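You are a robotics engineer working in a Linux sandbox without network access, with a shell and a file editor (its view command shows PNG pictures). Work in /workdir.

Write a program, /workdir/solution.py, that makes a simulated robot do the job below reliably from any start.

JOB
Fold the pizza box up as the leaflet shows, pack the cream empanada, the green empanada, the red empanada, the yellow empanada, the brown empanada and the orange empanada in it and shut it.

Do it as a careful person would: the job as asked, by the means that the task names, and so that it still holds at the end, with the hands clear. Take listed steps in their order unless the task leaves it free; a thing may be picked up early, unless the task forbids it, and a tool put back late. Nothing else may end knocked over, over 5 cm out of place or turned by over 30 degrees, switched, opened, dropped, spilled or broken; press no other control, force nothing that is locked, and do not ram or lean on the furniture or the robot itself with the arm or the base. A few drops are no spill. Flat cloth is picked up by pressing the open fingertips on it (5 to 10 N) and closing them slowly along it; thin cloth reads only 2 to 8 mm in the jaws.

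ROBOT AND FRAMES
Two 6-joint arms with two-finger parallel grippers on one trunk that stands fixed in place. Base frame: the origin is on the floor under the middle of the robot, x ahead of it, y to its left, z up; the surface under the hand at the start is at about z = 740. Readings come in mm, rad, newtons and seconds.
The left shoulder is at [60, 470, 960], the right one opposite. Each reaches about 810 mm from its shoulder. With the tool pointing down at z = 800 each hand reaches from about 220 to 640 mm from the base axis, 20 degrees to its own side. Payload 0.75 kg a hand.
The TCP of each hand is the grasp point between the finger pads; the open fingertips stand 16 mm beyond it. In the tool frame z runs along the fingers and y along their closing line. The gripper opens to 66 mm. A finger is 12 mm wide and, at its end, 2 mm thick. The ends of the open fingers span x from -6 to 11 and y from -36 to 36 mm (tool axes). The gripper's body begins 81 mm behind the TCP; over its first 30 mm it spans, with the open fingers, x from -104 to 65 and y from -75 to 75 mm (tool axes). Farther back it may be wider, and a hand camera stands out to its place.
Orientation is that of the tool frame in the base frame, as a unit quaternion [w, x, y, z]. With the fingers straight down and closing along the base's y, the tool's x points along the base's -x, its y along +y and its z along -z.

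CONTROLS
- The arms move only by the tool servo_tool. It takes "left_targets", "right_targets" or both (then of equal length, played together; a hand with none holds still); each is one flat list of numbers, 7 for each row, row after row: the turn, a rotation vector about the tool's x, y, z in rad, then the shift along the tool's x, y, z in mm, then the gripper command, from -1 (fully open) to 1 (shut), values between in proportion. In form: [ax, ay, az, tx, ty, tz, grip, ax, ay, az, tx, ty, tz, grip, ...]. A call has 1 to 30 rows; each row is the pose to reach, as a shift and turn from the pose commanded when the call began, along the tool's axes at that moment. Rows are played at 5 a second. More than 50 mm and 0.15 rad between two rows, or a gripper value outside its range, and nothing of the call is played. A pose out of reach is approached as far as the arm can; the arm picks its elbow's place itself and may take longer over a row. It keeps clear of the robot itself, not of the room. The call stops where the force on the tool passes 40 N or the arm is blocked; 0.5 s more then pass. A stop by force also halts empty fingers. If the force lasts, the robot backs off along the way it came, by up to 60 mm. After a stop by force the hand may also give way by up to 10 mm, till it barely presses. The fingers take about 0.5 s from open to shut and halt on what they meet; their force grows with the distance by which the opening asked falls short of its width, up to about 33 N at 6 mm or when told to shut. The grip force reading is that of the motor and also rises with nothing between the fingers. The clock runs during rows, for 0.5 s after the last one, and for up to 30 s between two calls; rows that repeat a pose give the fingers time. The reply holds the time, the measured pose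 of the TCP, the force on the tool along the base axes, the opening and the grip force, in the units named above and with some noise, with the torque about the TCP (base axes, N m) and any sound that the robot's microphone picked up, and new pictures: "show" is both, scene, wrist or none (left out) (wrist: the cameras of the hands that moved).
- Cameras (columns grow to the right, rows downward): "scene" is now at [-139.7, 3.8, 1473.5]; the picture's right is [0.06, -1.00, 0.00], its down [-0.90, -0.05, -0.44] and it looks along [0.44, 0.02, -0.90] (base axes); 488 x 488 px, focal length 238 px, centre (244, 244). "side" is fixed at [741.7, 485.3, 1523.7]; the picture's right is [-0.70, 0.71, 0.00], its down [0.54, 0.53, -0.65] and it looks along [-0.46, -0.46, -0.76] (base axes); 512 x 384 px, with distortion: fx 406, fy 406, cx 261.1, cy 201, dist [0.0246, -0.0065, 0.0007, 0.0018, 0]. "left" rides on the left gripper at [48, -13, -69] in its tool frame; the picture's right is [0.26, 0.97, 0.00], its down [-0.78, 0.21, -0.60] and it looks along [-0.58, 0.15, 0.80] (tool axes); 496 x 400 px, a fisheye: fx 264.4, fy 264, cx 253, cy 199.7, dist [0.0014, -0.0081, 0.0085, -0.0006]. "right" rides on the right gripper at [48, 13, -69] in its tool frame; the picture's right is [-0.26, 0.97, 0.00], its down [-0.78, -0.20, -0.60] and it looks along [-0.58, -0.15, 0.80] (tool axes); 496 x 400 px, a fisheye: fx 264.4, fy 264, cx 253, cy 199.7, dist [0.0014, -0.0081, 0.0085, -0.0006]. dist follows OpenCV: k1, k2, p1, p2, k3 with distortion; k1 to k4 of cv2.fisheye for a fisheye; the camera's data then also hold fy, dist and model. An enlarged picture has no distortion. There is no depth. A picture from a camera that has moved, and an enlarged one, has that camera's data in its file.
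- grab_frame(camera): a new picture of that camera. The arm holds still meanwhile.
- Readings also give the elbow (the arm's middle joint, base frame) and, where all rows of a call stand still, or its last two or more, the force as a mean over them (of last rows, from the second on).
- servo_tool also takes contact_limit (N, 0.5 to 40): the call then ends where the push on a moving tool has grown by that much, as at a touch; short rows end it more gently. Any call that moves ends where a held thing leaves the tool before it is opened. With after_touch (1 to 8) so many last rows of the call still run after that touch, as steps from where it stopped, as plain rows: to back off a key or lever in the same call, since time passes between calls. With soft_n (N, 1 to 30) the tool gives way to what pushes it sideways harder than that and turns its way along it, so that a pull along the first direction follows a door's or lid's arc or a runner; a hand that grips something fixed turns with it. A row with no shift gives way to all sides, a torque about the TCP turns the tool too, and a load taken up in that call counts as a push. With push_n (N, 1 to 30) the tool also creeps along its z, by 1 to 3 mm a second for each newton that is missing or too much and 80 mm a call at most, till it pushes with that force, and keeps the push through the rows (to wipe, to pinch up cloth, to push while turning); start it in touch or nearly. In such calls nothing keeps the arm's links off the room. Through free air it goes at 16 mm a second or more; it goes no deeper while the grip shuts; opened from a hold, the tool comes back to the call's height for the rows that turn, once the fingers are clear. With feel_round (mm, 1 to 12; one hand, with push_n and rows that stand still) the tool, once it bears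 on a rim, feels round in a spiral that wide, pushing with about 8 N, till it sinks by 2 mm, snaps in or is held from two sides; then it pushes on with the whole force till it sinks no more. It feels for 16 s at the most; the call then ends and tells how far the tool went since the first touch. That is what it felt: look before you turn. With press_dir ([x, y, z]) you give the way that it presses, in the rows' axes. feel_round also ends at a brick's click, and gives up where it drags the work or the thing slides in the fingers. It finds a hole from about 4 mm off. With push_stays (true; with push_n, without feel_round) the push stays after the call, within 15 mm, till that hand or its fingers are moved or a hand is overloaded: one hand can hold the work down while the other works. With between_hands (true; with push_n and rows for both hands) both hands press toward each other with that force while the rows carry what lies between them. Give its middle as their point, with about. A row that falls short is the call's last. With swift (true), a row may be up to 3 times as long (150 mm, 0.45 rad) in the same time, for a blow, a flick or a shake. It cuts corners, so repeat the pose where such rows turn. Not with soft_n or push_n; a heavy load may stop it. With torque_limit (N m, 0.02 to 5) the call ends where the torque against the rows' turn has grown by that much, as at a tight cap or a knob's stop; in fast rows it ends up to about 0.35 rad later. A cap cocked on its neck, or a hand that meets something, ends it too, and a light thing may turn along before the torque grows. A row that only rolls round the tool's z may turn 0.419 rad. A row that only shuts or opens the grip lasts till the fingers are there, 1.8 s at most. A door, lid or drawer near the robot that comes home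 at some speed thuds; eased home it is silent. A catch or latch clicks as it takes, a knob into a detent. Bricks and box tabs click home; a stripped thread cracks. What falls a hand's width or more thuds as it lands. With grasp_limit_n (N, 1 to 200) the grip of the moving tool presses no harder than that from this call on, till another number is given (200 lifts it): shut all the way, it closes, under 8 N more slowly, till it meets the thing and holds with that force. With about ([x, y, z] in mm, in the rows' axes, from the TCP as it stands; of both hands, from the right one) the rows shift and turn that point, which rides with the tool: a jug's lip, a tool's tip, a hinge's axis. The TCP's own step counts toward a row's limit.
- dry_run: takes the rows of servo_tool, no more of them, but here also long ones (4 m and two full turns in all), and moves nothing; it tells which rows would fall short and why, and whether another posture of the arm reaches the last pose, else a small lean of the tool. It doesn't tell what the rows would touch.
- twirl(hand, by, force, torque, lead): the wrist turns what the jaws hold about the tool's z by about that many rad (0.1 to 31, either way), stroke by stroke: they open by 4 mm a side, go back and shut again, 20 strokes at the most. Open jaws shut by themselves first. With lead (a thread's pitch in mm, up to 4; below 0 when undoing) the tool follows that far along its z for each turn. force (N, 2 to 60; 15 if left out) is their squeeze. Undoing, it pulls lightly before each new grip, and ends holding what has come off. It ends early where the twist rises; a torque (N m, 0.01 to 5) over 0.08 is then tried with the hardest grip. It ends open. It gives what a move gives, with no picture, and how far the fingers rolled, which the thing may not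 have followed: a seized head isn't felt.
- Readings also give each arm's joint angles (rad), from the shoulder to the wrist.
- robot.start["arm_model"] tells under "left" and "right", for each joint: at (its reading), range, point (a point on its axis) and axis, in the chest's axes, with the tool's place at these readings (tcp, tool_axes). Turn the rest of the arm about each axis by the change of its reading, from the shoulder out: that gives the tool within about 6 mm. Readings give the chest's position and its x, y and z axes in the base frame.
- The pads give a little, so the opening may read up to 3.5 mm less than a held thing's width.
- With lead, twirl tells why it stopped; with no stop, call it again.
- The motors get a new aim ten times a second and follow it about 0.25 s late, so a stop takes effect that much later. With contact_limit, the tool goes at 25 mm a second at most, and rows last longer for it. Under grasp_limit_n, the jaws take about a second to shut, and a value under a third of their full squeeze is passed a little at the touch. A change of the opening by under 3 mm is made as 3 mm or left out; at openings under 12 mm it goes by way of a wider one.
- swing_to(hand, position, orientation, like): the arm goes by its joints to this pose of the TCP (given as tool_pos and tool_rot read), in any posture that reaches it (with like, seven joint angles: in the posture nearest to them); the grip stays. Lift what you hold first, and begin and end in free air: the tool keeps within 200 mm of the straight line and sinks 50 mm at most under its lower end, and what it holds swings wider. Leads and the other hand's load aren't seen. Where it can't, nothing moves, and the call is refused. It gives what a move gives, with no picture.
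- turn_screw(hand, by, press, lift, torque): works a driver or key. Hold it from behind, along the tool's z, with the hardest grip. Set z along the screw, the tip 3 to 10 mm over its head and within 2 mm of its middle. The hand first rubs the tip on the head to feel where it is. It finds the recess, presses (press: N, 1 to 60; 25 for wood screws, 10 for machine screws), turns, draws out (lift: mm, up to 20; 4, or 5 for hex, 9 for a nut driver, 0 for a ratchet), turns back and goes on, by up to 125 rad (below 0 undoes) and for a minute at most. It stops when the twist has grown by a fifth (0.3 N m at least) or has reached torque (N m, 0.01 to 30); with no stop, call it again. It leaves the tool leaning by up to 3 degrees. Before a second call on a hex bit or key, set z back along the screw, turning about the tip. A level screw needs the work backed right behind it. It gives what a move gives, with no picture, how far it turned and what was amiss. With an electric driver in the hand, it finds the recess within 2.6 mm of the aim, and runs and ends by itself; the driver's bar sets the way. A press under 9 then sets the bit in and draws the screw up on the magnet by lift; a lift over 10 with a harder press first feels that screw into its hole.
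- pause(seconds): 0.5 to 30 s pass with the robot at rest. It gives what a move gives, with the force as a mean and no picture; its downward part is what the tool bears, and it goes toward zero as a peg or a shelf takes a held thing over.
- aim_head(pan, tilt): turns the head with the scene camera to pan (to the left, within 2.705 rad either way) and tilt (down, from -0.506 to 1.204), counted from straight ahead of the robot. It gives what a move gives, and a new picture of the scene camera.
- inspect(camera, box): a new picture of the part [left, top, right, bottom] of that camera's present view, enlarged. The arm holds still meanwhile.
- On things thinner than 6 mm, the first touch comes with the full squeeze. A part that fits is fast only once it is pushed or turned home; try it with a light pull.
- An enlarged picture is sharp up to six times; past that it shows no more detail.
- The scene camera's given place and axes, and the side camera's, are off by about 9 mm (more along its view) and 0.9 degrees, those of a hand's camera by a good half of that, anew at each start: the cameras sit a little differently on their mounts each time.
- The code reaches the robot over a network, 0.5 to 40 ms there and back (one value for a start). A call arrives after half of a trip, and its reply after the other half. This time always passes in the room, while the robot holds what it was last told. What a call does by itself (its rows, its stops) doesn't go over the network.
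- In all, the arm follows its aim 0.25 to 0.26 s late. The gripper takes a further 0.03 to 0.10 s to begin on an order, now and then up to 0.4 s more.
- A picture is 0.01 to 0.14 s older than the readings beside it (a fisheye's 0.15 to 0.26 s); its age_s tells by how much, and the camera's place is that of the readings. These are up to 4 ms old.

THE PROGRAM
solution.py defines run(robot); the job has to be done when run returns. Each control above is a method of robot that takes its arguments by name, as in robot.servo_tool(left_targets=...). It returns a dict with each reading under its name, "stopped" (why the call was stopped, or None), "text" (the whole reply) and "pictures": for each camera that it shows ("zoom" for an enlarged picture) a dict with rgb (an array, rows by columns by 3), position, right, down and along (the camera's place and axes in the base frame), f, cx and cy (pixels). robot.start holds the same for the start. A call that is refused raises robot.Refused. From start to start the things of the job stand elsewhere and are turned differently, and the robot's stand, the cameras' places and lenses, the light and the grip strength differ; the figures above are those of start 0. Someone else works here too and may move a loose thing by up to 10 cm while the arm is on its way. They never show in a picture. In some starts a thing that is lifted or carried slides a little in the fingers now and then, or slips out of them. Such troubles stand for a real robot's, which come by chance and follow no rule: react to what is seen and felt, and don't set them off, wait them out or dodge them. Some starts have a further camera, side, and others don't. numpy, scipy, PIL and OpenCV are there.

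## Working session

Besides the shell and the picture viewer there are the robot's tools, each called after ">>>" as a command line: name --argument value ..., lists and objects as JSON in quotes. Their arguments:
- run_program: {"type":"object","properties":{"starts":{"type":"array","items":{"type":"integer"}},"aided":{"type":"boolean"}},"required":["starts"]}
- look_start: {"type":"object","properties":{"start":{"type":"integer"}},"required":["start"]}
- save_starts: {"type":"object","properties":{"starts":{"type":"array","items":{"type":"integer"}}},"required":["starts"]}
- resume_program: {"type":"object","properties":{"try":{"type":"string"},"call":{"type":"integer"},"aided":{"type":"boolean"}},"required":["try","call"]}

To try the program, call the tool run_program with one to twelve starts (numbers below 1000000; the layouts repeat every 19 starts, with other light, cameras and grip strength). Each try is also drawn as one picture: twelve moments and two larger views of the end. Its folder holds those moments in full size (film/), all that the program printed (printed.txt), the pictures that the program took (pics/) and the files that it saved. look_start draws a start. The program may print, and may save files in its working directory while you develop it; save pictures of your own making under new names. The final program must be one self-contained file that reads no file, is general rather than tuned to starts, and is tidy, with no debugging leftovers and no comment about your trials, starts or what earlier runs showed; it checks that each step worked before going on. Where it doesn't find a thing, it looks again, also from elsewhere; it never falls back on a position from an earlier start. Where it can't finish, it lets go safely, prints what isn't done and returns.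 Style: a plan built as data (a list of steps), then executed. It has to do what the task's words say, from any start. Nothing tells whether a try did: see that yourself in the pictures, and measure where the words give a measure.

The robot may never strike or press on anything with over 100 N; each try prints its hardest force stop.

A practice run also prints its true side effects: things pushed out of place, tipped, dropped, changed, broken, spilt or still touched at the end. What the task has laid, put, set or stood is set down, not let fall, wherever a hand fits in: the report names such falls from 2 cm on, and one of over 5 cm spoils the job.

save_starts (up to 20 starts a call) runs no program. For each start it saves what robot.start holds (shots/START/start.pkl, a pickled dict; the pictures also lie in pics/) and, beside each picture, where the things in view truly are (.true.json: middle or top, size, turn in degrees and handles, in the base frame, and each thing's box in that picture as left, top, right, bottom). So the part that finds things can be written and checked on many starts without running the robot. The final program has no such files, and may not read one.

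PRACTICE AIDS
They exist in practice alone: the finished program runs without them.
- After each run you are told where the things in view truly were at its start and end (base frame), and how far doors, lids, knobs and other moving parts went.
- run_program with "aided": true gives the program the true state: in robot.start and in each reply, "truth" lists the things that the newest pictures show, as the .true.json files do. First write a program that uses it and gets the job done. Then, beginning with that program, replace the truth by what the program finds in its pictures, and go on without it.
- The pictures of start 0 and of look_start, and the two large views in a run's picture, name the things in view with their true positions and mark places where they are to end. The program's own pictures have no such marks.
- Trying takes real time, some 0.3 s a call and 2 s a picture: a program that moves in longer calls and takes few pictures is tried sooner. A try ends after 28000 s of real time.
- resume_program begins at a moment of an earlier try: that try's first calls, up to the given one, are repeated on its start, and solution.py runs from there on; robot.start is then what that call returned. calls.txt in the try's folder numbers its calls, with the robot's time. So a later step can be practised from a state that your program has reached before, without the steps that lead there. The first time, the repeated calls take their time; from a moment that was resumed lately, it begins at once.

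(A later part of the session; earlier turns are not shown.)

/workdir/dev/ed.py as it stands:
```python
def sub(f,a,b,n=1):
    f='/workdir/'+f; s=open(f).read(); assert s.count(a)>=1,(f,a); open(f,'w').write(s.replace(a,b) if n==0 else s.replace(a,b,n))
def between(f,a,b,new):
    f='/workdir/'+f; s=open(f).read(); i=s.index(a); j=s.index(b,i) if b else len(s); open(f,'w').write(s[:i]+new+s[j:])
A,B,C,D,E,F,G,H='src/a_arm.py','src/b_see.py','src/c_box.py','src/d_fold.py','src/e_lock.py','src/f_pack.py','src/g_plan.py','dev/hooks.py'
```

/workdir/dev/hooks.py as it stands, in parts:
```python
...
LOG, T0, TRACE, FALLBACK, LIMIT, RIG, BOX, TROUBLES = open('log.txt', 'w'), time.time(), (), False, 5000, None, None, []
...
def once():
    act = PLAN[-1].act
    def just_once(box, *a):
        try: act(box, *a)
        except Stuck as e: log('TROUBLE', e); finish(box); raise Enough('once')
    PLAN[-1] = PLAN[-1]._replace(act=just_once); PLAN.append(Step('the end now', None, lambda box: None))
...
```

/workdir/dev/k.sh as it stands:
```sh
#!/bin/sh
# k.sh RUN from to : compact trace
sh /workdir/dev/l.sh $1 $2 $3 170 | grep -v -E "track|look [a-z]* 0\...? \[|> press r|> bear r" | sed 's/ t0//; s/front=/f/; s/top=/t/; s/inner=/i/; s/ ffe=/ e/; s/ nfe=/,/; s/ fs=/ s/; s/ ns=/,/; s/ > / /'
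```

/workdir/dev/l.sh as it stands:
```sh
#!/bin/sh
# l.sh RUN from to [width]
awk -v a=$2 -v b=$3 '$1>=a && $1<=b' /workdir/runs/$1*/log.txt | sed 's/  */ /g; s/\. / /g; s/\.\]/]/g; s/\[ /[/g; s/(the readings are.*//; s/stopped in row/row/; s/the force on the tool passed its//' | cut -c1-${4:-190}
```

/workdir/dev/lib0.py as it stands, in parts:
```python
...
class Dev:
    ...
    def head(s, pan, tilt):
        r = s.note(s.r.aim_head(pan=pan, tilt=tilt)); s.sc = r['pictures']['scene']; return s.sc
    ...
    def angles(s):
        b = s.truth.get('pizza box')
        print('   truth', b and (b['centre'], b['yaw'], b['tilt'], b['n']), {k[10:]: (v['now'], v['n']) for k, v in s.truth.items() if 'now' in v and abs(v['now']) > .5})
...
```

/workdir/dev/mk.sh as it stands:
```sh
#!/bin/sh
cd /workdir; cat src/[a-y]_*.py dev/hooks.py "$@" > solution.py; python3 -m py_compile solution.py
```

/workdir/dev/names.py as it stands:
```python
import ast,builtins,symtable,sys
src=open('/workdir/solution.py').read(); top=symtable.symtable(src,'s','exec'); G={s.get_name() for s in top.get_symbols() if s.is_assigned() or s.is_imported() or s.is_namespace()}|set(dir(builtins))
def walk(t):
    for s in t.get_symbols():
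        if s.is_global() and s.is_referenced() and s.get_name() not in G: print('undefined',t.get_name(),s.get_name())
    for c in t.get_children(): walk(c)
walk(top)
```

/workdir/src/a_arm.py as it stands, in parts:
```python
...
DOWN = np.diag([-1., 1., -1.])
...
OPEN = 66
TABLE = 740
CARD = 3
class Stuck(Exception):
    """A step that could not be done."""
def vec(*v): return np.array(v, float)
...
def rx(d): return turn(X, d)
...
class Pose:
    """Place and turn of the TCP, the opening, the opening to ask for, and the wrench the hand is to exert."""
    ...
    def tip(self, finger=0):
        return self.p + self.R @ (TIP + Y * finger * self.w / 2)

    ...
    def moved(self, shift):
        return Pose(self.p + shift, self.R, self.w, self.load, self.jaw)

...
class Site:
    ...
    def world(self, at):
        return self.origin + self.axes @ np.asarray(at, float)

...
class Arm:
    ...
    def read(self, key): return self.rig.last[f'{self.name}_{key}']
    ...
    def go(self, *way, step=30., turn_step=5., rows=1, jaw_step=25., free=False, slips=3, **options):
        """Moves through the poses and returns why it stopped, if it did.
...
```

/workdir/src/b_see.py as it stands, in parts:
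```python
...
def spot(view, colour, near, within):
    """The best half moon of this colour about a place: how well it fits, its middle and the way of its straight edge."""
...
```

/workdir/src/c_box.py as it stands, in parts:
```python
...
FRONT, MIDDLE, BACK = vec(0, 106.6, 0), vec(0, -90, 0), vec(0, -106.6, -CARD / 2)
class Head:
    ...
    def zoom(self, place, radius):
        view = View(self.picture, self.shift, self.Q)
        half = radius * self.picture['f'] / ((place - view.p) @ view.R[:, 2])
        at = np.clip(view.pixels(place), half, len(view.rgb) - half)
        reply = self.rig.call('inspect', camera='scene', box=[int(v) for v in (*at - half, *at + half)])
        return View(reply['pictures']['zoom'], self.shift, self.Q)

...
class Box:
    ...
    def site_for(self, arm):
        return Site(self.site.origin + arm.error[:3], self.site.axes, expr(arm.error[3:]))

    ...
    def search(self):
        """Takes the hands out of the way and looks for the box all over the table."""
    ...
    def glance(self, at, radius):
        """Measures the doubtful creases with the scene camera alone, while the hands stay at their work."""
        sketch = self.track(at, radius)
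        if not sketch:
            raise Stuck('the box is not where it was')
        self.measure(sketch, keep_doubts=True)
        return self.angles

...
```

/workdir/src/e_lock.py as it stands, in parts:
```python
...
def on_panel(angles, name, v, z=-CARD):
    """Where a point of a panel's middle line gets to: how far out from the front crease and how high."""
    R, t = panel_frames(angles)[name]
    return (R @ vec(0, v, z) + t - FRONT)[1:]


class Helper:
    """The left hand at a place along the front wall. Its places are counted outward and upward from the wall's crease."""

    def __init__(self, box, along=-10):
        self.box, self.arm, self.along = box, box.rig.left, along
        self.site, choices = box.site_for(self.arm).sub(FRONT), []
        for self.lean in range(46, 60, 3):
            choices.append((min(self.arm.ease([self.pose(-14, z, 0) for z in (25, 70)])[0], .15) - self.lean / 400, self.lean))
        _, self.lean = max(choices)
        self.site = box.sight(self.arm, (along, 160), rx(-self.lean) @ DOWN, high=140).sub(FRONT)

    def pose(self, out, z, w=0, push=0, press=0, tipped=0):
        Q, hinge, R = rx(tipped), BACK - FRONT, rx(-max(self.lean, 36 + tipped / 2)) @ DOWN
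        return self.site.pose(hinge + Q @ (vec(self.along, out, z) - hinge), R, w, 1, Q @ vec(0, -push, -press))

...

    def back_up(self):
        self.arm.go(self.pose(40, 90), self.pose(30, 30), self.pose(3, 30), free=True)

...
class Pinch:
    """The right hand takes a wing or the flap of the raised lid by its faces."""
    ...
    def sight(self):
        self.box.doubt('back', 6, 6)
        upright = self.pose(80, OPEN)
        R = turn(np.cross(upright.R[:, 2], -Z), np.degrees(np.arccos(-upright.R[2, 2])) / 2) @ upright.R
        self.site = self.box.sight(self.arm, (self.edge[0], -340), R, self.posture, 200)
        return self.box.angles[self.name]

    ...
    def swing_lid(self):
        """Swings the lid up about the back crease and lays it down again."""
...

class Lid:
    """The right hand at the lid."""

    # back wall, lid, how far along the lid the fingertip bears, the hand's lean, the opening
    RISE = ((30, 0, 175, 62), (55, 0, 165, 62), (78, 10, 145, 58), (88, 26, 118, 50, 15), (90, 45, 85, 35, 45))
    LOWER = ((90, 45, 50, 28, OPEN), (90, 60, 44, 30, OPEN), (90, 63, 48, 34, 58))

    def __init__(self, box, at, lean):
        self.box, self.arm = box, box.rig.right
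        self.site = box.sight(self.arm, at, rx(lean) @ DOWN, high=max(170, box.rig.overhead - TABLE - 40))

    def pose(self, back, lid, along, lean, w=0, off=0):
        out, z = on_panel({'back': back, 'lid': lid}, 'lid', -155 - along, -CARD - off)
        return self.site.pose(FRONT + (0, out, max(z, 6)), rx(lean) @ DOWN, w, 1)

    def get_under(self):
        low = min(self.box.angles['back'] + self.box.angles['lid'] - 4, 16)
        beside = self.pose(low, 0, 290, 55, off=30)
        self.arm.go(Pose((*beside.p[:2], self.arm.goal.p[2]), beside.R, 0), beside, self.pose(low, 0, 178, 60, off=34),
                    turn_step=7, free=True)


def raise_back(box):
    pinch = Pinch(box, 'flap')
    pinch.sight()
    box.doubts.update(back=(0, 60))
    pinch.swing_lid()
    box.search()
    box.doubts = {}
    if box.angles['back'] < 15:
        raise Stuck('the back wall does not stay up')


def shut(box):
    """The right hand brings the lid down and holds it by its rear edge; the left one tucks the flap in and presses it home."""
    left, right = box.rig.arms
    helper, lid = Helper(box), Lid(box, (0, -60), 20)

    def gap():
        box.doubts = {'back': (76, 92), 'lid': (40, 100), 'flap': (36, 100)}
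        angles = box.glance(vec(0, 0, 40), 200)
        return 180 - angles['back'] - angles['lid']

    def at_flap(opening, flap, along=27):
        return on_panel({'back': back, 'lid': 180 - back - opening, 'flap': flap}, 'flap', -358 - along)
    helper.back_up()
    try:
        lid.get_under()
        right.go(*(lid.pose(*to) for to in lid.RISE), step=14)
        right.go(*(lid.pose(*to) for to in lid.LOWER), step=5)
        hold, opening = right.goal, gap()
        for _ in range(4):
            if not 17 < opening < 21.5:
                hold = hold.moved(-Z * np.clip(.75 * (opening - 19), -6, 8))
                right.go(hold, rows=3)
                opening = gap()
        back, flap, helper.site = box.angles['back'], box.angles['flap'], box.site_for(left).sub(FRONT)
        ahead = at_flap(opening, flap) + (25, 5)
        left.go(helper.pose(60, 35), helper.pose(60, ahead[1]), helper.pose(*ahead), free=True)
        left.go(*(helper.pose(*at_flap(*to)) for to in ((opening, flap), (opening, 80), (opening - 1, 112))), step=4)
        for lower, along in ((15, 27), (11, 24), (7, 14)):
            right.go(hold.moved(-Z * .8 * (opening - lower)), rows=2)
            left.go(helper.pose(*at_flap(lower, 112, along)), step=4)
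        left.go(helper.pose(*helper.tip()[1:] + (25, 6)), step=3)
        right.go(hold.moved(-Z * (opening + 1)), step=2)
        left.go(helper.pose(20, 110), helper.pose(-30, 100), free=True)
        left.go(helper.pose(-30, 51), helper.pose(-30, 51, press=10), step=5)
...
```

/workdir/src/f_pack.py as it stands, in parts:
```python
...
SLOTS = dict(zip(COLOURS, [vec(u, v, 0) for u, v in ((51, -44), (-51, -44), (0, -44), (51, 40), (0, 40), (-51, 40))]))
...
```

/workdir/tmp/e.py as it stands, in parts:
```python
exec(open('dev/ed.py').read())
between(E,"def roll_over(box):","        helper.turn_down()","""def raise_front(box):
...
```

```bash
cd /workdir && cat src/d_fold.py; cat dev/s.py; cat dev/j.sh; nproc; free -g
```

```text
# ---------------------------------------------------------------- raising a flap that lies on the table

# name: the crease, the panel whose edge the finger works on, and a point of that edge
FLAPS = {
    'far back ear': ('far back ear', 'far back ear', (128, -158)),
    'far corner': ('far side', 'far back ear', (148, -138)),
    'far side': ('far side', 'far side', (149, -20)),
    'near front ear': ('near front ear', 'near front ear', (-128, 163)),
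    'near corner': ('near side', 'near front ear', (-148, 140)),
    'near side': ('near side', 'near side', (-149, 45)),
    'inner': ('inner', 'inner', (0, 207.3)),
    'far wing': ('far wing', 'far wing', (137, -295)),
    'near wing': ('near wing', 'near wing', (-137, -295)),
}


class Flap:
    """Folds with one hand: one fingertip holds the card down inside the crease, the other works on the flap's edge."""

    def __init__(self, box, name):
        self.box, self.arm, self.name = box, box.rig.right, name
        self.crease, self.panel, self.edge = FLAPS[name]
        self.way, self.raised = PANELS[self.crease][2], 200 * sind(box.angles['back']) * ('wing' in name)
        self.locate()
        self.home, choices = None, []
        for self.inner, self.cant in itertools.product((1, -1), (9, -9, 20, -20)):
            poses = [self.pose(0, lean, 46) for lean in range(-8, 49, 7)]
            ease, posture = self.arm.ease(poses)
            choices.append((min(ease, .45) + .01 * ease - .003 * abs(self.cant) - .2 * (not poses[0].clears_platform()),
                            self.inner, self.cant, posture))
        ease, self.inner, self.cant, self.posture = max(choices, key=first)
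        if ease < -.3:
            raise Stuck(f'the {name} is out of reach')

    def locate(self):
        """Finds the place on the crease that lies across from the edge's point; returns the angle at which that point stands."""
        (R, t), way = panel_frames({**self.box.angles, 'back': 0, 'lid': 0})[self.panel], rz(self.way)
        edge = R @ vec(*self.edge, -CARD / 2) + t
        out, _, rise = (edge - vec(*PANELS[self.crease][1], -CARD / 2)) @ way
        self.place, self.width = (edge - out * way[:, 0])[:2], np.hypot(out, rise)
        self.site = self.at_crease()
        return bearing((out, rise))

    def at_crease(self):
        return self.box.site_for(self.arm).sub((*self.place, 0), self.way)

    def attitude(self, lean):
        """The tool is canted and skewed a little so that the lowest corner of the outer finger leads."""
        return ry(-lean) @ rz(-9 * np.sign(self.cant)) @ rx(self.cant) @ rz(90 * self.inner) @ DOWN

    def pose(self, inside, lean, w, press=0, pull=0, moment=0, jaw=None, z=0):
        return self.site.pose((-inside, 0, z + 5 * abs(sind(self.cant))), self.attitude(lean), w, self.inner,
                              (-pull, 0, -press), (0, -moment, 0), jaw)

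    def sight(self):
        """Returns the angle at which the flap's edge stands."""
        self.box.sight(self.arm, self.place, rz(self.way) @ self.attitude(0), self.posture, 170 + self.raised / 2)
        angle = self.locate()
        self.home = self.box.site.origin if self.home is None else self.home
        return angle

    def hover(self, inside, z):
        self.arm.go(self.pose(inside, 0, OPEN, z=z + self.raised), free=True)
        if not self.box.look(self.arm, (3, 3, 2, .7, .7, .5), .32):
            raise Stuck('the box is not where it was')
        self.site = self.at_crease()

    def settle(self, pose=None):
        self.arm.settle(self.site, self.inner, pose)

    def land(self, inside, lean):
        self.arm.go(self.pose(inside, lean, OPEN, z=7), free=True)
        self.arm.stick = .5
        self.press_down(inside, lean, OPEN)

    def press_down(self, inside, lean, w):
        for z in range(0, -18, -3):
            self.arm.go(self.pose(inside, lean, w, 13, z=z), step=5)
            if self.arm.force()[2] > 8:
                break
        self.settle(self.pose(inside, lean, w, 13))

    def lean(self):
        across = (self.arm.now().R[:, 1] * -self.inner) @ self.site.tilt @ self.site.axes
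        return bearing(across[::2]) - bearing((self.attitude(0)[:, 1] * -self.inner)[::2])

    def share(self):
        """The part of the hand's push that the inner fingertip bears."""
        force, moment = self.arm.force() @ self.site.axes, self.arm.read('moment') @ self.site.axes
        return .5 + (1000 * moment[1] + TIP[2] * force[0]) / max(force[2], 10) / self.arm.now().w

    def catch(self, inside):
        """Slides the outer fingertip over the table till it pushes the blank, then sets the inner one down; returns the lean."""
        arm = self.arm

        def sliding(out, lean=-8, z=0, press=0, pull=0):
            return self.pose(inside - out, lean, OPEN, press, pull, -press * OPEN / 1000, z=z - CARD - OPEN * sind(lean))
        arm.go(sliding(9, z=7), free=True)
        arm.stick = .5
        for z in range(0, -18, -3):
            arm.go(sliding(9, z=z, press=8), step=5)
            if arm.force()[2] > 6:
                break
        self.site.origin[2] += arm.now().p[2] - sliding(9).p[2]
        arm.go(sliding(9, press=7, pull=5), sliding(-6, press=7, pull=5), step=4)
        self.settle(sliding(-6, press=7))
        self.log = 'c'  # DEV
        arm.go(sliding(-6, -6.5, press=16), rows=2)
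        for lean in np.arange(-5, 3, .7):
            arm.go(self.pose(inside + 6, lean, OPEN, 30, moment=-.8), rows=2)
            if self.share() > .45:
                break
        self.log += ' %.1f:%.2f' % (lean, self.share())  # DEV
        self.settle(self.pose(inside, lean, OPEN, 30, moment=-.8))
        return lean

    def stroke(self, angle):
        """Pinches the flap's edge and rolls the hand inward, so that the edge is carried up on the pad.

        A stiff crease needs more push on the edge than one fingertip's friction gives, so the blank is dragged along as well."""
        arm, n = self.arm, self.width
        rise, inside = n * sind(angle), OPEN - n * cosd(angle)
        push, grip, dragged = (20, 10, 4) if self.name.endswith(' ear') else (26, 14, 13) if angle > 8 else (29, 15, 17)

        def span(roll):
            return inside * cosd(roll) + np.sqrt(max(n * n - (rise + inside * sind(roll)) ** 2, 1)) - 2 * sind(roll)

        def rolled(roll, squeeze=14):
            w = span(roll) + slack
            return self.pose(inside + min(roll, dragged), level + roll, w, press, min(2 * roll, .7 * dragged),
                             min(dragged / 20 - .4, roll / 5 - .8), w - squeeze)
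        self.hover(inside - 9, 25 + rise)
        level = self.catch(inside)
        press, done, slack = 30, 0, -1
        arm.go(rolled(0, 5), rows=4, grasp_limit_n=min(grip, 11))
        self.log += ' w%.0f g%.0f F%.0f,%.0f' % (arm.now().w, arm.grip(), *(arm.force() @ self.site.axes)[::2])  # DEV
        for roll in (4, 10, 19, 30, 44)[:4 if 'corner' in self.name else 5]:
            force = (arm.force() - arm.rub() + arm.rub(rolled(done), rolled(roll))) @ self.site.axes
            press += np.clip(push - 2 * (roll > 25) - force[2], -8, 7 if done < 5 else 3)
            slack = arm.now().w - span(done)
            stopped = arm.go(*map(rolled, np.linspace(done + .3, roll, 3)), jaw_step=70, slips=0, grasp_limit_n=min(grip, 9 + roll if roll < 25 else 11))
            self.log += ' |%.0f w%.0f g%.0f F%.0f,%.0f' % (roll, arm.now().w - span(roll), arm.grip(), *(arm.force() @ self.site.axes)[::2])  # DEV
            if stopped or arm.grip() < 3:
                break
            done = roll
        self.let_go(inside)

    def flatten(self, angle, end):
        """Closes the jaws over a flap that stands high enough to slide up the pad."""
        n = self.width
        inside = 60 - n * cosd(angle) - angle / 15
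        flat = end > 170 and inside > n + 4.5
        inside = min(n + 7 * flat, inside)
        self.hover(inside, 16 + n * sind(angle))
        self.land(inside, 0)
        self.log = ''  # DEV
        self.press_over(inside, angle, min(end, 155 if flat else 120 + 52 * inside / n), flat)
        self.let_go(inside)

    def press_over(self, inside, angle, end, flat=False):
        """Closes the jaws and leans in, so that the outer pad lays the flap over; flat presses it right down."""
        arm, n, way = self.arm, self.width, []
        for fold in np.linspace(angle, end, 20):
            lean = max(np.clip((fold - 65) * .8, 0, 40), min(.6 * (fold - angle), 1.3 * (46 - angle), 20))
            on_edge = n * sind(fold - lean) > inside * sind(lean) and fold - lean < 90
            w = inside * cosd(lean) + n * cosd(fold - lean) if on_edge else 0
            w = min(max(w, inside * sind(fold) / sind(fold - lean) * (fold - lean > 45)), OPEN)
            way.append((inside, lean, w - 3 * (fold < 80), 22, 8))
        for first_row in range(0, 20, 4):
            if arm.go(*(self.pose(*to) for to in way[first_row:first_row + 4]), grasp_limit_n=200):
                return
            self.log += ' %.0f,%.0f' % (*(arm.force() @ self.site.axes)[::2],)  # DEV
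            self.settle()
        self.log = 'flatten to %.0f d%.0f w%.0f/%.0f g%.0f F' % (end, inside, arm.now().w, arm.goal.w, arm.grip()) + self.log  # DEV
        for lean in (25, 15, 5) if flat else ():
            arm.go(self.pose(inside, lean, 21, 24, 3))
        self.box.rig.call('pause', seconds=5)

    def let_go(self, inside):
        """Opens the jaws, slides the blank back to where it lay at first and lifts the hand."""
        arm, lean, w = self.arm, self.lean(), self.arm.now().w
        self.settle(self.pose(inside, lean, w, 7))
        arm.go(arm.goal, rows=2)
        arm.stick, lean = 1, max(lean, 25) if w < 30 else lean
        way = [self.pose(inside, lean, min(OPEN, w + 15), 10), self.pose(inside, 10, OPEN, 12)]
        self.site.origin = vec(*(self.at_crease().origin + self.home - self.box.site.origin)[:2], self.site.origin[2]) + 3 * self.site.axes[:, 0]
        arm.go(*way, self.pose(inside, 6, OPEN, 12, -4), self.pose(inside, 0, OPEN, z=3),
               self.pose(inside, 0, OPEN, z=self.width + 15 + self.raised), step=18, jaw_step=7, turn_step=7, free=True, grasp_limit_n=200)


def fold(box, name, wanted, end=0):
    """Bends a flap over as far as the end angle, again and again till it stays at the wanted one."""
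    flap = Flap(box, name)
    angle = flap.sight()
    for _ in range(6):
        if box.angles[flap.crease] > wanted:
            return
        low = angle < 22 or not end
        for crease in {flap.crease, flap.panel}:
            box.doubts[crease] = (max(box.angles[crease] - 20, 0), min(box.angles[crease] + (44 if low else 76), 115))
        if 'side' in name and not low:
            box.doubts.update({name.replace('side', ear): (-20, 40) for ear in ('front ear', 'back ear')})
        if low:
            flap.stroke(angle)
        else:
            flap.flatten(angle, end)
        before, angle = angle, flap.sight()
        log(name, flap.log, '=> %.0f' % angle, brief())  # DEV
        if before > wanted - 8 and end:
            end += 8
    if box.angles[flap.crease] <= wanted:
        raise Stuck(f'the {name} does not stay up')


# ---------------------------------------------------------------- turning an ear in

class Ear:
    """One fingertip holds the floor down beside the side wall; the other sweeps the ear round its upright crease.

    The sweep and the way back are given as the direction from the one fingertip to the other, and the opening."""

    ANCHOR, CANTS = vec(83, 69, 0), (-13, 14)
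    SWEEP = ((28, 66), (50, 66), (70, 66), (85, 60), (100, 50), (110, 39), (119, 28), (124, 18), (126, 9))
    BACK = ((115, 35), (92, 66))

    def __init__(self, box, name):
        self.box, self.arm, self.name, self.side = box, box.rig.right, name, PANELS[name][0]
        self.mirror = vec(1 if 'far' in name else -1, 1 if 'front' in name else -1, 1)
        self.anchor, self.site, choices = self.ANCHOR * self.mirror, box.site_for(self.arm), []
        for self.inner in (1, -1):
            ease, posture = self.arm.ease([self.pose(*to) for to in self.SWEEP])
            facing = self.attitude(30)[:, 0] @ (self.mirror * Y)
            choices.append((min(ease, .3) + .1 * facing, self.inner, posture))
        _, self.inner, self.posture = max(choices, key=first)

    def attitude(self, way, slant=1):
        """At first the sweeping finger's tip leads, lest the side wall be tipped in; at last the holding finger keeps off that wall."""
        cant = -np.interp(way, (85, 120), self.CANTS) * self.mirror.prod()
        return rz(bearing(rz(way)[:, 0] * self.mirror)) @ ry(-6 * slant) @ rx(cant * slant) @ rz(90 * self.inner) @ DOWN

    def pose(self, way, w, press=0, z=0):
        R = self.attitude(way)
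        return self.site.pose(self.anchor + Z * (z + 6 * abs(R[2, 0])), R, w, self.inner, (0, 0, -press))

    def sight(self):
        self.site = self.box.sight(self.arm, self.anchor[:2], self.attitude(60, 0), self.posture)
        return self.box.angles[self.name]

    def path(self, angle):
        return self.SWEEP[0 if angle < 15 else 1 if angle < 35 else 2:]

    def sweep(self, angle):
        arm, way = self.arm, self.path(angle)
        arm.go(self.pose(*way[0], z=70), free=True)
        if not self.box.look(arm):
            raise Stuck('the box is not where it was')
        self.site = self.box.site_for(arm)
        self.box.doubts[self.name] = (max(angle - 20, 0), 116)
        self.box.doubt(self.side, 8, 8)
        arm.go(self.pose(*way[0], z=7), free=True)
        for z in range(0, -15, -3):
            arm.go(self.pose(*way[0], 12, z), step=5)
            if arm.force()[2] > 8:
                break
        self.log = 'land'  # DEV
        for part in filter(None, (way[:-7], way[-7:-6], way[-6:-4], way[-4:-2], way[-2:])):
            arm.settle(self.site, self.inner)
            arm.go(*(self.pose(*to, 23) for to in part), jaw_step=4.5, turn_step=4.5)
            self.log += ' %.0f%+.0f' % (arm.force()[2], -arm.rub()[2])  # DEV
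        arm.settle(self.site, self.inner)
        arm.go(*(self.pose(*to, 15) for to in self.BACK), *(self.pose(*self.BACK[-1], z=z) for z in (4, 80)), jaw_step=8, free=True)


class Tuck(Ear):
    """Folds a turned-in ear flat against its wall; the holding fingertip stands beyond the ear's end."""

    ANCHOR, CANTS = vec(39, 86, 0), (0, 0)
    SWEEP = [(bearing(v), norm(v)) for v in (vec(62.4 - (39.5 + a / 27) * sind(a), 17.1 + (39.5 + a / 27) * cosd(a))
                                             for a in range(40, 161, 15))]
    BACK = SWEEP[7:3:-1]

    def path(self, angle):
        return self.SWEEP


def turn_in(box, method, name, wanted):
    ear = method(box, name)
    angle = ear.sight()
    for _ in range(3):
        if angle > wanted:
            return
        ear.sweep(angle)
        angle = ear.sight()
        log(name, ear.log, '=> %.0f' % angle)  # DEV
    if angle <= wanted:
        raise Stuck(f'the {name} does not stay in')
#!/usr/bin/env python3
"""s.py RUN : one line per step"""
import sys,glob,re
for d in sorted(glob.glob('/workdir/runs/%s*'%sys.argv[1])):
    out=''
    for l in open(d+'/log.txt'):
        m=re.match(r'(\d+) STEP (.*?) (\d?) sim (\d+)',l)
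        if m: out+=' | %s%s@%s'%(''.join(w[0] for w in m[2].split() if w!='the'),m[3],m[1]); continue
        m=re.match(r'\d+ ([a-z ]+?) (c |flatten|land|w\d).*=> (-?\d+)',l)
        if m: out+=' %s%s'%({'c ':'s','flatten':'f','land':''}.get(m[2],'b'),m[3])
        elif 'TROUBLE' in l: out+=' T<%s>'%l.split('TROUBLE')[1].strip()[4:26]
        elif 'passed its limit' in l: out+='!'
        elif 'out of reach' in l: out+='R'
        elif 'BAD' in l: out+='?'
        elif 'WEAK' in l: out+='w'
        elif ' END ' in l or 'ENOUGH' in l or 'Error' in l: out+=' '+l.strip()[:60]
    print(d.split('/')[-1],out)
#!/bin/sh
sh /workdir/dev/k.sh $1 $2 $3 | grep -v -E " find | grasp | set | near " | sed -E "s/ s[89].'?,[89].'?//; s/ f89'? t8.'? i9.'?//; s/ e90'?,90'?//; s/ t8[5-9]'?//; s/ fbe.*//; s/ fw=/ w/; s/ nw=/,/; s/back=/b/; s/lid=/l/; s/flap=/f/"
2
               total        used        free      shared  buff/cache   available
Mem:               3           0           3           0           0           3
Swap:              0           0           0
```

```bash
cd /workdir && python3 - <<'E'
exec(open('dev/ed.py').read())
sub(E,"""    def gap():
        box.doubts = {'back': (76, 92), 'lid': (40, 100), 'flap': (36, 100)}
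""","""    def gap(expected=19):
        box.angles.update(back=90, lid=90 - expected)
        box.doubts = {'back': (76, 92), 'lid': (40, 100), 'flap': (36, 100)}
""")
sub(E,"""        opening = gap()
    finally:
        box.doubts = {'back': (20, 92), 'lid': (0, 100), 'flap': (36, 100)}
""","""        opening = gap(0)
    finally:
        box.doubts = {'back': (20, 92), 'lid': (0, 100), 'flap': (36, 100)}
""")
E
cat > dev/x1.py <<'E'
RESUME=('133_start24',1285); FALLBACK=True; TRACE=('back wall','shut')
def setup(robot): between('shut'); once()
E
sh dev/mk.sh dev/x1.py; python3 dev/names.py; ls runs/133_start24/state_1285.pkl
```

```text
runs/133_start24/state_1285.pkl
```

>>> resume_program --try "133_start24" --call 1285 --aided true

```text
start 24: the program ran to its end; ended at 1796 s after 54 calls; force stops 0; side effects: empanada was let fall 3 cm into its place; picture: runs/134_start24/film.png
truly, at the start (base frame, mm): pizza box middle [477.0, -319.0, 741.0], turned 142.0 degrees; empanada middle [405.0, 211.0, 754.0], turned -143.0 degrees; pizza box inside top [476.0, -320.0, 743.0], turned 142.0 degrees; empanada middle [487.0, 265.0, 754.0], turned -153.0 degrees; empanada middle [447.0, 145.0, 754.0], turned -150.0 degrees; empanada middle [530.0, 199.0, 754.0], turned -140.0 degrees; empanada middle [490.0, 80.0, 754.0], turned -142.0 degrees; empanada middle [572.0, 134.0, 754.0], turned -151.0 degrees; baking sheet middle [488.0, 174.0, 744.0], turned -147.0 degrees; pizza box right side middle [378.0, -241.0, 741.0], turned to 0.0 degrees (shut 90.0, open 0.0); pizza box right front ear middle [459.0, -137.0, 741.0], turned to 0.0 degrees (shut 90.0, open 0.0); pizza box right back ear middle [298.0, -344.0, 741.0], turned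 to 0.0 degrees (shut 90.0, open 0.0); pizza box front wall middle [557.0, -215.0, 741.0], turned to -0.0 degrees (shut 90.0, open 0.0); pizza box wall top middle [574.0, -194.0, 741.0], turned to 0.0 degrees (shut 90.0, open 0.0); pizza box inner wall middle [591.0, -172.0, 741.0], turned to 0.0 degrees (shut 90.0, open 0.0); pizza box back wall middle [397.0, -422.0, 741.0], turned to -0.0 degrees (shut 90.0, open 0.0)
truly, at the end (base frame, mm): pizza box middle [352.0, -79.0, 741.0], turned -172.0 degrees; empanada middle [413.0, -115.0, 753.0], turned -80.0 degrees; pizza box inside top [352.0, -80.0, 743.0], turned -172.0 degrees; empanada middle [488.0, 269.0, 754.0], turned -144.0 degrees; empanada middle [355.0, -120.0, 753.0], turned -83.0 degrees; empanada middle [393.0, -35.0, 753.0], turned 97.0 degrees; empanada middle [342.0, -32.0, 753.0], turned -81.0 degrees; empanada middle [297.0, -47.0, 753.0], turned -82.0 degrees; pizza box lid middle [367.0, -185.0, 877.0], turned to 55.1 degrees (shut 90.0, open 0.0); pizza box lid flap middle [361.0, -143.0, 988.0], turned to 26.8 degrees (shut 90.0, open 0.0); pizza box left lid wing middle [459.0, -152.0, 874.0], turned to 92.6 degrees (shut 90.0, open 0.0); pizza box right lid wing middle [269.0, -179.0, 874.0], turned to 92.3 degrees (shut 90.0, open 0.0); pizza box wall top middle [337.0, 24.0, 790.0], turned to 87.8 degrees (shut 90.0, open 0.0); pizza box front wall middle [336.0, 27.0, 766.0], turned to 89.4 degrees (shut 90.0, open 0.0); pizza box back wall middle [369.0, -199.0, 760.0], turned to 51.6 degrees (shut 90.0, open 0.0); pizza box inner wall middle [337.0, 20.0, 766.0], turned to 91.3 degrees (shut 90.0, open 0.0)
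truly, parts that move: pizza box right side turns from 90 (shut) to 0 (open) degrees: 0 at the start, 0 to 89 on the way, 89 at the end; pizza box right front ear turns from 90 (shut) to 0 (open) degrees: 0 at the start, 0 to 89.6 on the way, 89.6 at the end; pizza box right back ear turns from 90 (shut) to 0 (open) degrees: 0 at the start, 0 to 94.1 on the way, 90.8 at the end; pizza box front wall turns from 90 (shut) to 0 (open) degrees: -0 at the start, -0 to 89.4 on the way, 89.4 at the end; pizza box wall top turns from 90 (shut) to 0 (open) degrees: 0 at the start, 0 to 87.9 on the way, 87.8 at the end; pizza box inner wall turns from 90 (shut) to 0 (open) degrees: 0 at the start, 0 to 91.3 on the way, 91.3 at the end; pizza box back wall turns from 90 (shut) to 0 (open) degrees: -0 at the start, -0 to 90.6 on the way, 51.6 at the end; pizza box lid flap turns from 90 (shut) to 0 (open) degrees: 53 at the start, 3.4 to 84.7 on the way, 26.8 at the end
enough at shut the lid
1 troubles
```

```bash
cd /workdir && sh dev/j.sh 134 0 60 | cut -c1-170; ls runs/134_start24/pics | grep png | tr '\n' ' '
```

```text
1369_zoom.png 1372_zoom.png 1374_left.png 1377_zoom.png 1379_right.png 1381_zoom.png 1383_zoom.png 1387_zoom.png 1389_zoom.png 1390_zoom.png 1392_zoom.png 1394_zoom.png 1396_zoom.png 1398_zoom.png 1400_zoom.png 1402_zoom.png 1404_zoom.png 1406_zoom.png 1408_zoom.png 1410_zoom.png 1412_zoom.png 1414_zoom.png 1416_zoom.png 1418_zoom.png 1420_zoom.png 1422_zoom.png 1423_zoom.png 1424_zoom.png 
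```

```bash
cd /workdir && cut -c1-170 runs/134_start24/log.txt; cat dev/m.py
```

```text
1285 STEP shut the lid  sim 1734 real 67 [350 -69 7 t0] fs=91 ns=89 fw=93 nw=93 flap=53 front=89 top=88 inner=91 back=22 ffe=90 nfe=90 fbe=88 nbe=94
1288    track 0.66  [342. -69.] 8 err [-7.9  0. ] 1.0
1290    look left 0.63  [15.7  7.5 -1.8] [-0.2 -0.5  1.4]
1293    track 0.64  [342. -69.] 8 err [-8.  -0.1] 1.1
1295    look right 0.61  [ 8.  -2.  -1.3] [ 0.2 -0.5 -0.5]
1297       > back_up l [-13.   1.  32.] w0 g18 F[-2.  3.  1.] [350 -72 7 t0] top=88 back=22 flap=53' fw=93' nw=93' 
1299       > get_under r [  -3. -441.   28.] w0 g18 F[1. 0. 2.] [350 -72 7 t0] top=88 back=22 flap=53 fw=93 nw=93 
1302       > shut r [   6. -153.  107.] w45 g1 F[-3. -3.  3.] [351 -72 8 t0] top=88 back=90 lid=47 flap=53' fw=93 nw=93' 
1304       > shut r [   2. -173.   67.] w58 g0 F[-0. -1.  2.] [351 -72 8 t0] top=88 back=91 lid=67 flap=53 fw=93' nw=93' 
1305    track 0.61  [342. -73.] 8 err [-9.1 -1.4] -0.4
1305    measure back 91/91 lid 68/67 flap 48/53
1307       > shut l [ -8.  24. 115.] w0 g18 F[-2.  3.  1.] [351 -72 8 t0] top=88 back=90 lid=67 flap=53 fw=93' nw=93' 
1309       > shut l [ -6. -18.  91.] w0 g18 F[-3.  6.  3.] [351 -76 8 t0] top=88 back=86 lid=78 flap=85 fw=93' nw=93' 
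1311       > shut r [   4. -169.   63.] w59 g0 F[-1. -4.  7.] [351 -76 8 t0] top=88 back=86 lid=79 flap=81 fw=93' nw=93' 
1313       > shut l [ -7. -14.  75.] w0 g18 F[-0.  4.  6.] [350 -77 8 t0] top=88 back=86 lid=84 flap=71 fw=93' nw=93' 
1315       > shut r [   5. -170.   59.] w59 g0 F[-1. -4.  5.] [350 -77 8 t0] top=88 back=86 lid=84 flap=71 fw=93' nw=93' 
1317       > shut l [ -6. -16.  74.] w0 g18 F[-5. 13. 18.] [352 -79 8 t0] top=88 back=86 lid=84 flap=71 fw=93' nw=93' 
1319       > shut r [   6. -171.   58.] w59 g1 F[-2. -6.  9.] [352 -79 8 t0] top=88 back=86 lid=84 flap=71 fw=93' nw=93' 
1321       > shut l [ -6. -16.  74.] w0 g18 F[-4. 10. 18.] [352 -79 8 t0] top=88 back=86 lid=84 flap=71 fw=93' nw=93' 
1323       > shut l [-14.  11.  78.] w0 g18 F[ 2. -3. -3.] [352 -79 8 t0] top=88 back=88 lid=84 flap=56 fw=93' nw=93' 
1325       > shut r [   7. -168.   52.] w60 g3 F[-4. -6. 16.] [352 -79 8 t0] top=88 back=90 lid=87 flap=36 fw=93' nw=93' 
1327       > shut l [-13. -28. 100.] w0 g18 F[-3.  3.  1.] [352 -78 8 t0] top=88 back=90 lid=87 flap=36 fw=93' nw=93' 
1329       > shut l [-11. -31.  53.] w0 g18 F[-1. -1. 10.] [352 -78 8 t0] top=88 back=90 lid=87' flap=3 fw=93' nw=93' 
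1331       > shut l [-11. -29.  58.] w0 g17 F[ 2. -1. -3.] [352 -78 8 t0] top=88 back=90 lid=87' flap=9 fw=93' nw=93' 
1333       > shut r [   0. -185.   96.] w58 g0 F[ 2.  1. -2.] [352 -79 8 t0] top=88 back=88 lid=89 flap=25 fw=93' nw=93' 
1335       > shut r [   6. -281.  199.] w58 g0 F[-1. -1. -3.] [352 -79 8 t0] top=88 back=89 lid=89 flap=25 fw=93 nw=92 
1337       > leave l [-33.  80. 182.] w0 g18 F[ 2. -3. -2.] [352 -79 8 t0] top=88 back=52 lid=55 flap=27 fw=93 nw=92 
1338    track 0.58  [343. -76.] 9 err [-9.1  2.6] 0.9
1338    measure back 91/52 BAD lid 98/55 BAD flap 82/27 BAD
1338 TROUBLE the lid does not stay shut
1339 END sim 1795 real 191 [352 -79 8 t0] fs=91' ns=89' fw=93 nw=92 flap=27 front=89 top=88 inner=91 back=52 lid=55 ffe=90' nfe=90' fbe=90' nbe=91'
1339 ENOUGH once
#!/usr/bin/env python3
"""m.py RUN [cols] name name ... -> tmp/m.png montage"""
import sys,glob,os,numpy as np
from PIL import Image,ImageDraw
a=sys.argv[1:]
run=sorted(glob.glob(f'/workdir/runs/{a[0]}*'))[-1] if a[0]!='last' else sorted(glob.glob('/workdir/runs/*'))[-1]
cols=int(a[1]); S=int(a[2]); fs=[]
allp=sorted(glob.glob(f'{run}/pics/*.png'),key=lambda f:int(os.path.basename(f).split('_')[0]))
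mine=dict(reversed(list(zip(allp[::-1],open(run+'/pics.txt').read().split()[::-1])))) if os.path.exists(run+'/pics.txt') else {}
for n in a[3:]:
    if mine and n.replace('-','').isdigit(): lo,hi=int(n.split('-')[0]),int(n.split('-')[-1]); fs+=[f for f in mine if lo<=int(mine[f].split('_')[0])<=hi]; continue
    if ':' in n:
        k,lo,hi=n.split(':'); fs+=[f for f in allp if k in os.path.basename(f)][int(lo) if lo else None:int(hi) if hi else None]; continue
    fs+=sorted(glob.glob(f'{run}/pics/{n}*.png')) or sorted(glob.glob(f'{run}/{n}'))
rows=(len(fs)+cols-1)//cols
M=Image.new('RGB',(cols*S,rows*S))
for i,f in enumerate(fs):
    im=Image.open(f).convert('RGB'); k=S/max(im.size); im=im.resize((int(im.width*k),int(im.height*k)),Image.LANCZOS)
    ImageDraw.Draw(im).text((3,3),mine.get(f,os.path.basename(f)[:-4]),fill=(255,0,255))
    M.paste(im,((i%cols)*S,(i//cols)*S))
M.save('/workdir/tmp/m.png'); print(run,len(fs))
```

```bash
cd /workdir && python3 dev/m.py 134 3 420 1307 1309 1313 1321 1325 1338
```

```text
/workdir/runs/134_start24 6
```

View /workdir/tmp/m.png

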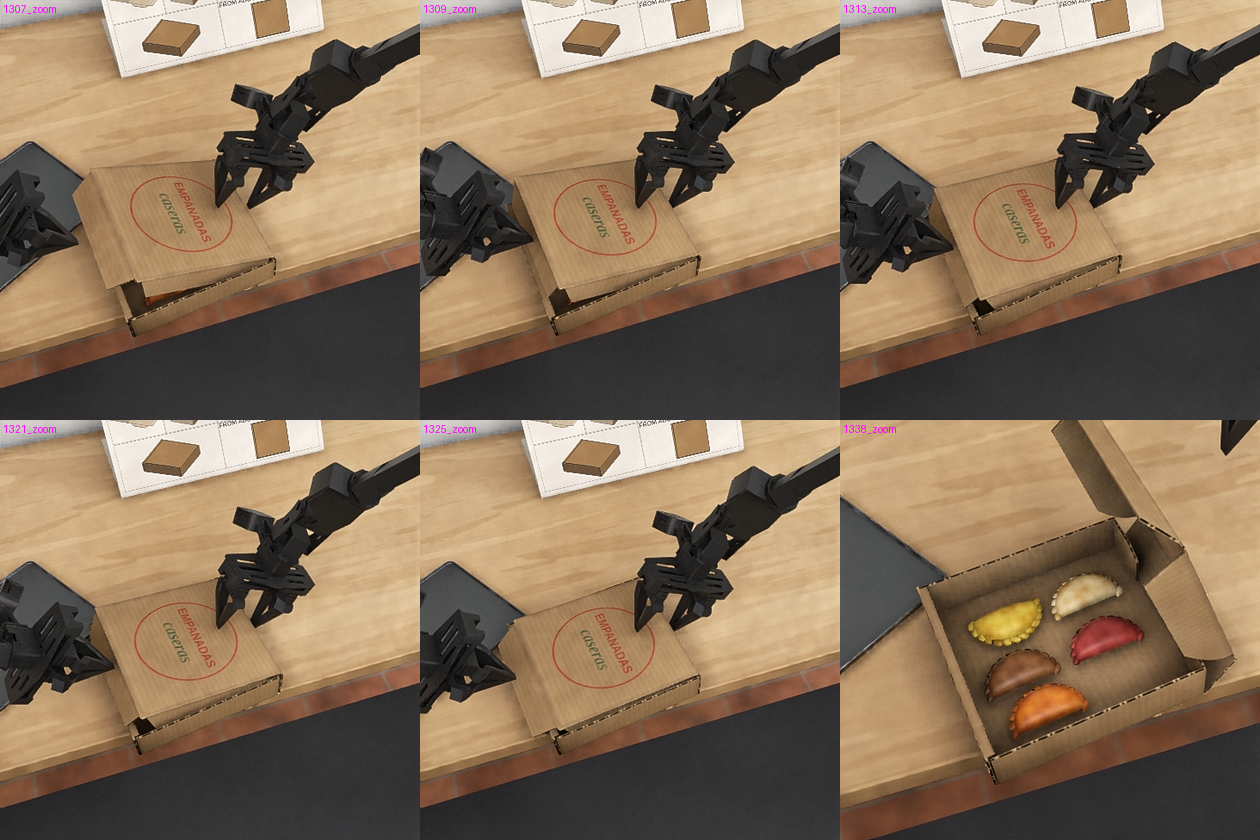

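```bash
cd /workdir && cp -r src old/src7 && python3 - <<'E'
exec(open('dev/ed.py').read())
sub(E,"def __init__(self, box, along=-10):","def __init__(self, box, along=-10, least_lean=46):")
sub(E,"for self.lean in range(46, 60, 3):","for self.lean in range(least_lean, 60, 3):")
sub(E,"rx(-max(self.lean, 36 + tipped / 2)) @ DOWN","rx(-max(self.lean, tipped and 36 + tipped / 2)) @ DOWN")
between(E,"class Lid:",None,'''def raise_back(box):
    pinch = Pinch(box, 'flap')
    pinch.sight()
    box.doubts.update(back=(0, 60))
    pinch.swing_lid()
    box.search()
    box.doubts = {}
    if box.angles['back'] < 15:
        raise Stuck('the back wall does not stay up')


class Lid:
    """The right hand brings the lid over and holds it by its rear edge; the left one guides the flap in and presses it home."""

    # back wall, lid, how far along the lid the fingertip bears, the hand's lean, the opening
    RISE = ((30, 0, 175, 62), (55, 0, 165, 62), (78, 10, 145, 58), (88, 26, 118, 50, 15), (90, 45, 85, 35, 45))
    LOWER = ((90, 45, 50, 28, OPEN), (90, 60, 44, 30, OPEN), (90, 63, 48, 34, 58))

    def __init__(self, box):
        self.box, self.arm, self.helper, self.gap = box, box.rig.right, Helper(box, least_lean=31), 22
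        self.site = box.sight(self.arm, (0, -60), rx(20) @ DOWN, high=max(170, box.rig.overhead - TABLE - 40))

    def pose(self, back, lid, along, lean, w=0, off=0):
        out, z = on_panel({'back': back, 'lid': lid}, 'lid', -155 - along, -CARD - off)
        return self.site.pose(FRONT + (0, out, max(z, 6)), rx(lean) @ DOWN, w, 1)

    def bring_over(self):
        arm, low = self.arm, min(self.box.angles['back'] + self.box.angles['lid'] - 4, 16)
        beside = self.pose(low, 0, 290, 55, off=30)
        self.helper.back_up()
        arm.go(Pose((*beside.p[:2], arm.goal.p[2]), beside.R, 0), beside, self.pose(low, 0, 178, 60, off=34), turn_step=7, free=True)
        arm.go(*(self.pose(*to) for to in self.RISE), step=14)
        arm.go(*(self.pose(*to) for to in self.LOWER), step=5)
        self.measure(self.gap)

    def measure(self, expected):
        """Finds by how many degrees the lid gapes."""
        box = self.box
        box.angles.update(back=89, lid=91 - expected)
        box.doubts = {'back': (78, 92), 'lid': (44, 100), 'flap': (20, 110)}
        box.glance(vec(0, 0, 40), 200)
        self.gap, self.helper.site = 180 - box.angles['back'] - box.angles['lid'], box.site_for(self.helper.arm).sub(FRONT)

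    def hold_at(self, gap):
        for _ in range(4):
            if abs(self.gap - gap) > 2:
                by = np.clip(self.gap - gap, -12, 12)
                self.arm.go(self.arm.goal.moved(-Z * .85 * by), rows=3, step=2)
                self.measure(self.gap - by)

    def flap_edge(self):
        return on_panel(self.box.angles, 'flap', -398)

    def tuck(self):
        """The side of the left finger takes the flap's edge in over the ridge, and the edge slides down it as down a shoehorn."""
        helper = self.helper
        self.hold_at(20)
        out, z = self.flap_edge()
        helper.arm.go(helper.pose(55, helper.tip()[2]), helper.pose(55, z), helper.pose(out + 9, z - 5), free=True)
        helper.arm.go(helper.pose(out - 12, z - 30, 0, 1), helper.pose(-17, 55, 0, 2), step=4)
        self.measure(self.gap)
        for out, gap in ((-17, 14), (-15, 8)):
            helper.get_to(out, 54)
            self.hold_at(gap)
        helper.arm.go(helper.pose(0, 58), helper.pose(40, 62), step=5, free=True)
        self.measure(self.gap)
        return self.flap_edge()[0] < 3

    def press_home(self):
        helper, hold = self.helper, self.arm.goal.moved(-Z * (self.gap + 1))
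        self.arm.go(hold, step=2)
        helper.arm.go(helper.pose(20, 100), helper.pose(-30, 90), free=True)
        helper.arm.go(helper.pose(-30, 51), helper.pose(-30, 51, press=10), step=5)
        helper.arm.go(helper.pose(-30, 60), step=3)

    def leave(self):
        hold = self.arm.goal
        self.arm.go(*(hold.moved(self.site.axes @ by) for by in ((0, -8, 10), (0, -20, 50))), step=3)
        self.arm.go(hold.moved(self.site.axes @ (0, -120, 150)), free=True)
        self.helper.leave()


def shut(box):
    lid = Lid(box)
    try:
        lid.bring_over()
        if any(lid.tuck() for _ in range(3)):
            lid.press_home()
        lid.leave()
        lid.measure(0)
        view = box.head.zoom(box.site.origin, 200)
        if lid.gap > 3 or any(spot(view, colour, box.site.world(slot), 20)[0] > .33 for colour, slot in SLOTS.items()):
            raise Stuck('the lid does not stay shut')
    except Stuck:
        box.angles.update(back=54, lid=54)
        box.doubts = {'back': (30, 92), 'lid': (30, 90), 'flap': (20, 100)}
        raise
''')
sub(E,'''    def back_up(self):''','''    def get_to(self, out, z):
        """Brings the fingertip to a place against the card's push."""
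        self.arm.go(self.pose(out, z, 0, 2), step=4)
        self.arm.go(self.pose(out, z, 0, 2 + np.clip((self.tip()[1] - out) / 2, -2, 6)), rows=2)

    def back_up(self):''')
E
sh dev/mk.sh dev/x1.py; python3 dev/names.py; cat dev/k.sh
```

```text
#!/bin/sh
# k.sh RUN from to : compact trace
sh /workdir/dev/l.sh $1 $2 $3 170 | grep -v -E "track|look [a-z]* 0\...? \[|> press r|> bear r" | sed 's/ t0//; s/front=/f/; s/top=/t/; s/inner=/i/; s/ ffe=/ e/; s/ nfe=/,/; s/ fs=/ s/; s/ ns=/,/; s/ > / /'
```

>>> resume_program --try "133_start24" --call 1285 --aided true

```text
start 24: the program ran to its end; ended at 1834 s after 89 calls; force stops 1, the hardest at 40 N; side effects: empanada was let fall 3 cm into its place; picture: runs/135_start24/film.png
truly, at the start (base frame, mm): pizza box middle [477.0, -319.0, 741.0], turned 142.0 degrees; empanada middle [405.0, 211.0, 754.0], turned -143.0 degrees; pizza box inside top [476.0, -320.0, 743.0], turned 142.0 degrees; empanada middle [487.0, 265.0, 754.0], turned -153.0 degrees; empanada middle [447.0, 145.0, 754.0], turned -150.0 degrees; empanada middle [530.0, 199.0, 754.0], turned -140.0 degrees; empanada middle [490.0, 80.0, 754.0], turned -142.0 degrees; empanada middle [572.0, 134.0, 754.0], turned -151.0 degrees; baking sheet middle [488.0, 174.0, 744.0], turned -147.0 degrees; pizza box right side middle [378.0, -241.0, 741.0], turned to 0.0 degrees (shut 90.0, open 0.0); pizza box right front ear middle [459.0, -137.0, 741.0], turned to 0.0 degrees (shut 90.0, open 0.0); pizza box right back ear middle [298.0, -344.0, 741.0], turned to 0.0 degrees (shut 90.0, open 0.0); pizza box front wall middle [557.0, -215.0, 741.0], turned to -0.0 degrees (shut 90.0, open 0.0); pizza box wall top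 middle [574.0, -194.0, 741.0], turned to 0.0 degrees (shut 90.0, open 0.0); pizza box inner wall middle [591.0, -172.0, 741.0], turned to 0.0 degrees (shut 90.0, open 0.0); pizza box back wall middle [397.0, -422.0, 741.0], turned to -0.0 degrees (shut 90.0, open 0.0)
truly, at the end (base frame, mm): pizza box middle [364.0, -85.0, 741.0], turned -173.0 degrees; empanada middle [424.0, -122.0, 753.0], turned -81.0 degrees; pizza box inside top [364.0, -86.0, 743.0], turned -173.0 degrees; empanada middle [489.0, 270.0, 754.0], turned -143.0 degrees; empanada middle [366.0, -126.0, 753.0], turned -84.0 degrees; empanada middle [406.0, -40.0, 753.0], turned 96.0 degrees; empanada middle [355.0, -37.0, 753.0], turned -82.0 degrees; empanada middle [309.0, -52.0, 753.0], turned -83.0 degrees; pizza box lid middle [376.0, -186.0, 876.0], turned to 56.8 degrees (shut 90.0, open 0.0); pizza box lid flap middle [370.0, -139.0, 985.0], turned to 26.3 degrees (shut 90.0, open 0.0); pizza box wall top middle [351.0, 18.0, 790.0], turned to 87.8 degrees (shut 90.0, open 0.0); pizza box left lid wing middle [470.0, -155.0, 872.0], turned to 90.7 degrees (shut 90.0, open 0.0); pizza box right lid wing middle [279.0, -179.0, 872.0], turned to 93.1 degrees (shut 90.0, open 0.0); pizza box front wall middle [350.0, 21.0, 766.0], turned to 89.4 degrees (shut 90.0, open 0.0); pizza box inner wall middle [351.0, 14.0, 766.0], turned to 91.4 degrees (shut 90.0, open 0.0); pizza box right front ear middle [279.0, 9.0, 765.0], turned to 89.6 degrees (shut 90.0, open 0.0)
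truly, parts that move: pizza box right side turns from 90 (shut) to 0 (open) degrees: 0 at the start, 0 to 90.8 on the way, 90.8 at the end; pizza box right front ear turns from 90 (shut) to 0 (open) degrees: 0 at the start, 0 to 89.6 on the way, 89.6 at the end; pizza box right back ear turns from 90 (shut) to 0 (open) degrees: 0 at the start, 0 to 95.9 on the way, 89.4 at the end; pizza box front wall turns from 90 (shut) to 0 (open) degrees: -0 at the start, -0 to 89.4 on the way, 89.4 at the end; pizza box wall top turns from 90 (shut) to 0 (open) degrees: 0 at the start, 0 to 87.9 on the way, 87.8 at the end; pizza box inner wall turns from 90 (shut) to 0 (open) degrees: 0 at the start, 0 to 91.4 on the way, 91.4 at the end; pizza box back wall turns from 90 (shut) to 0 (open) degrees: -0 at the start, -0 to 90.7 on the way, 87.2 at the end; pizza box lid flap turns from 90 (shut) to 0 (open) degrees: 53 at the start, 3 to 53 on the way, 26.3 at the end
enough at shut the lid
1 troubles
```

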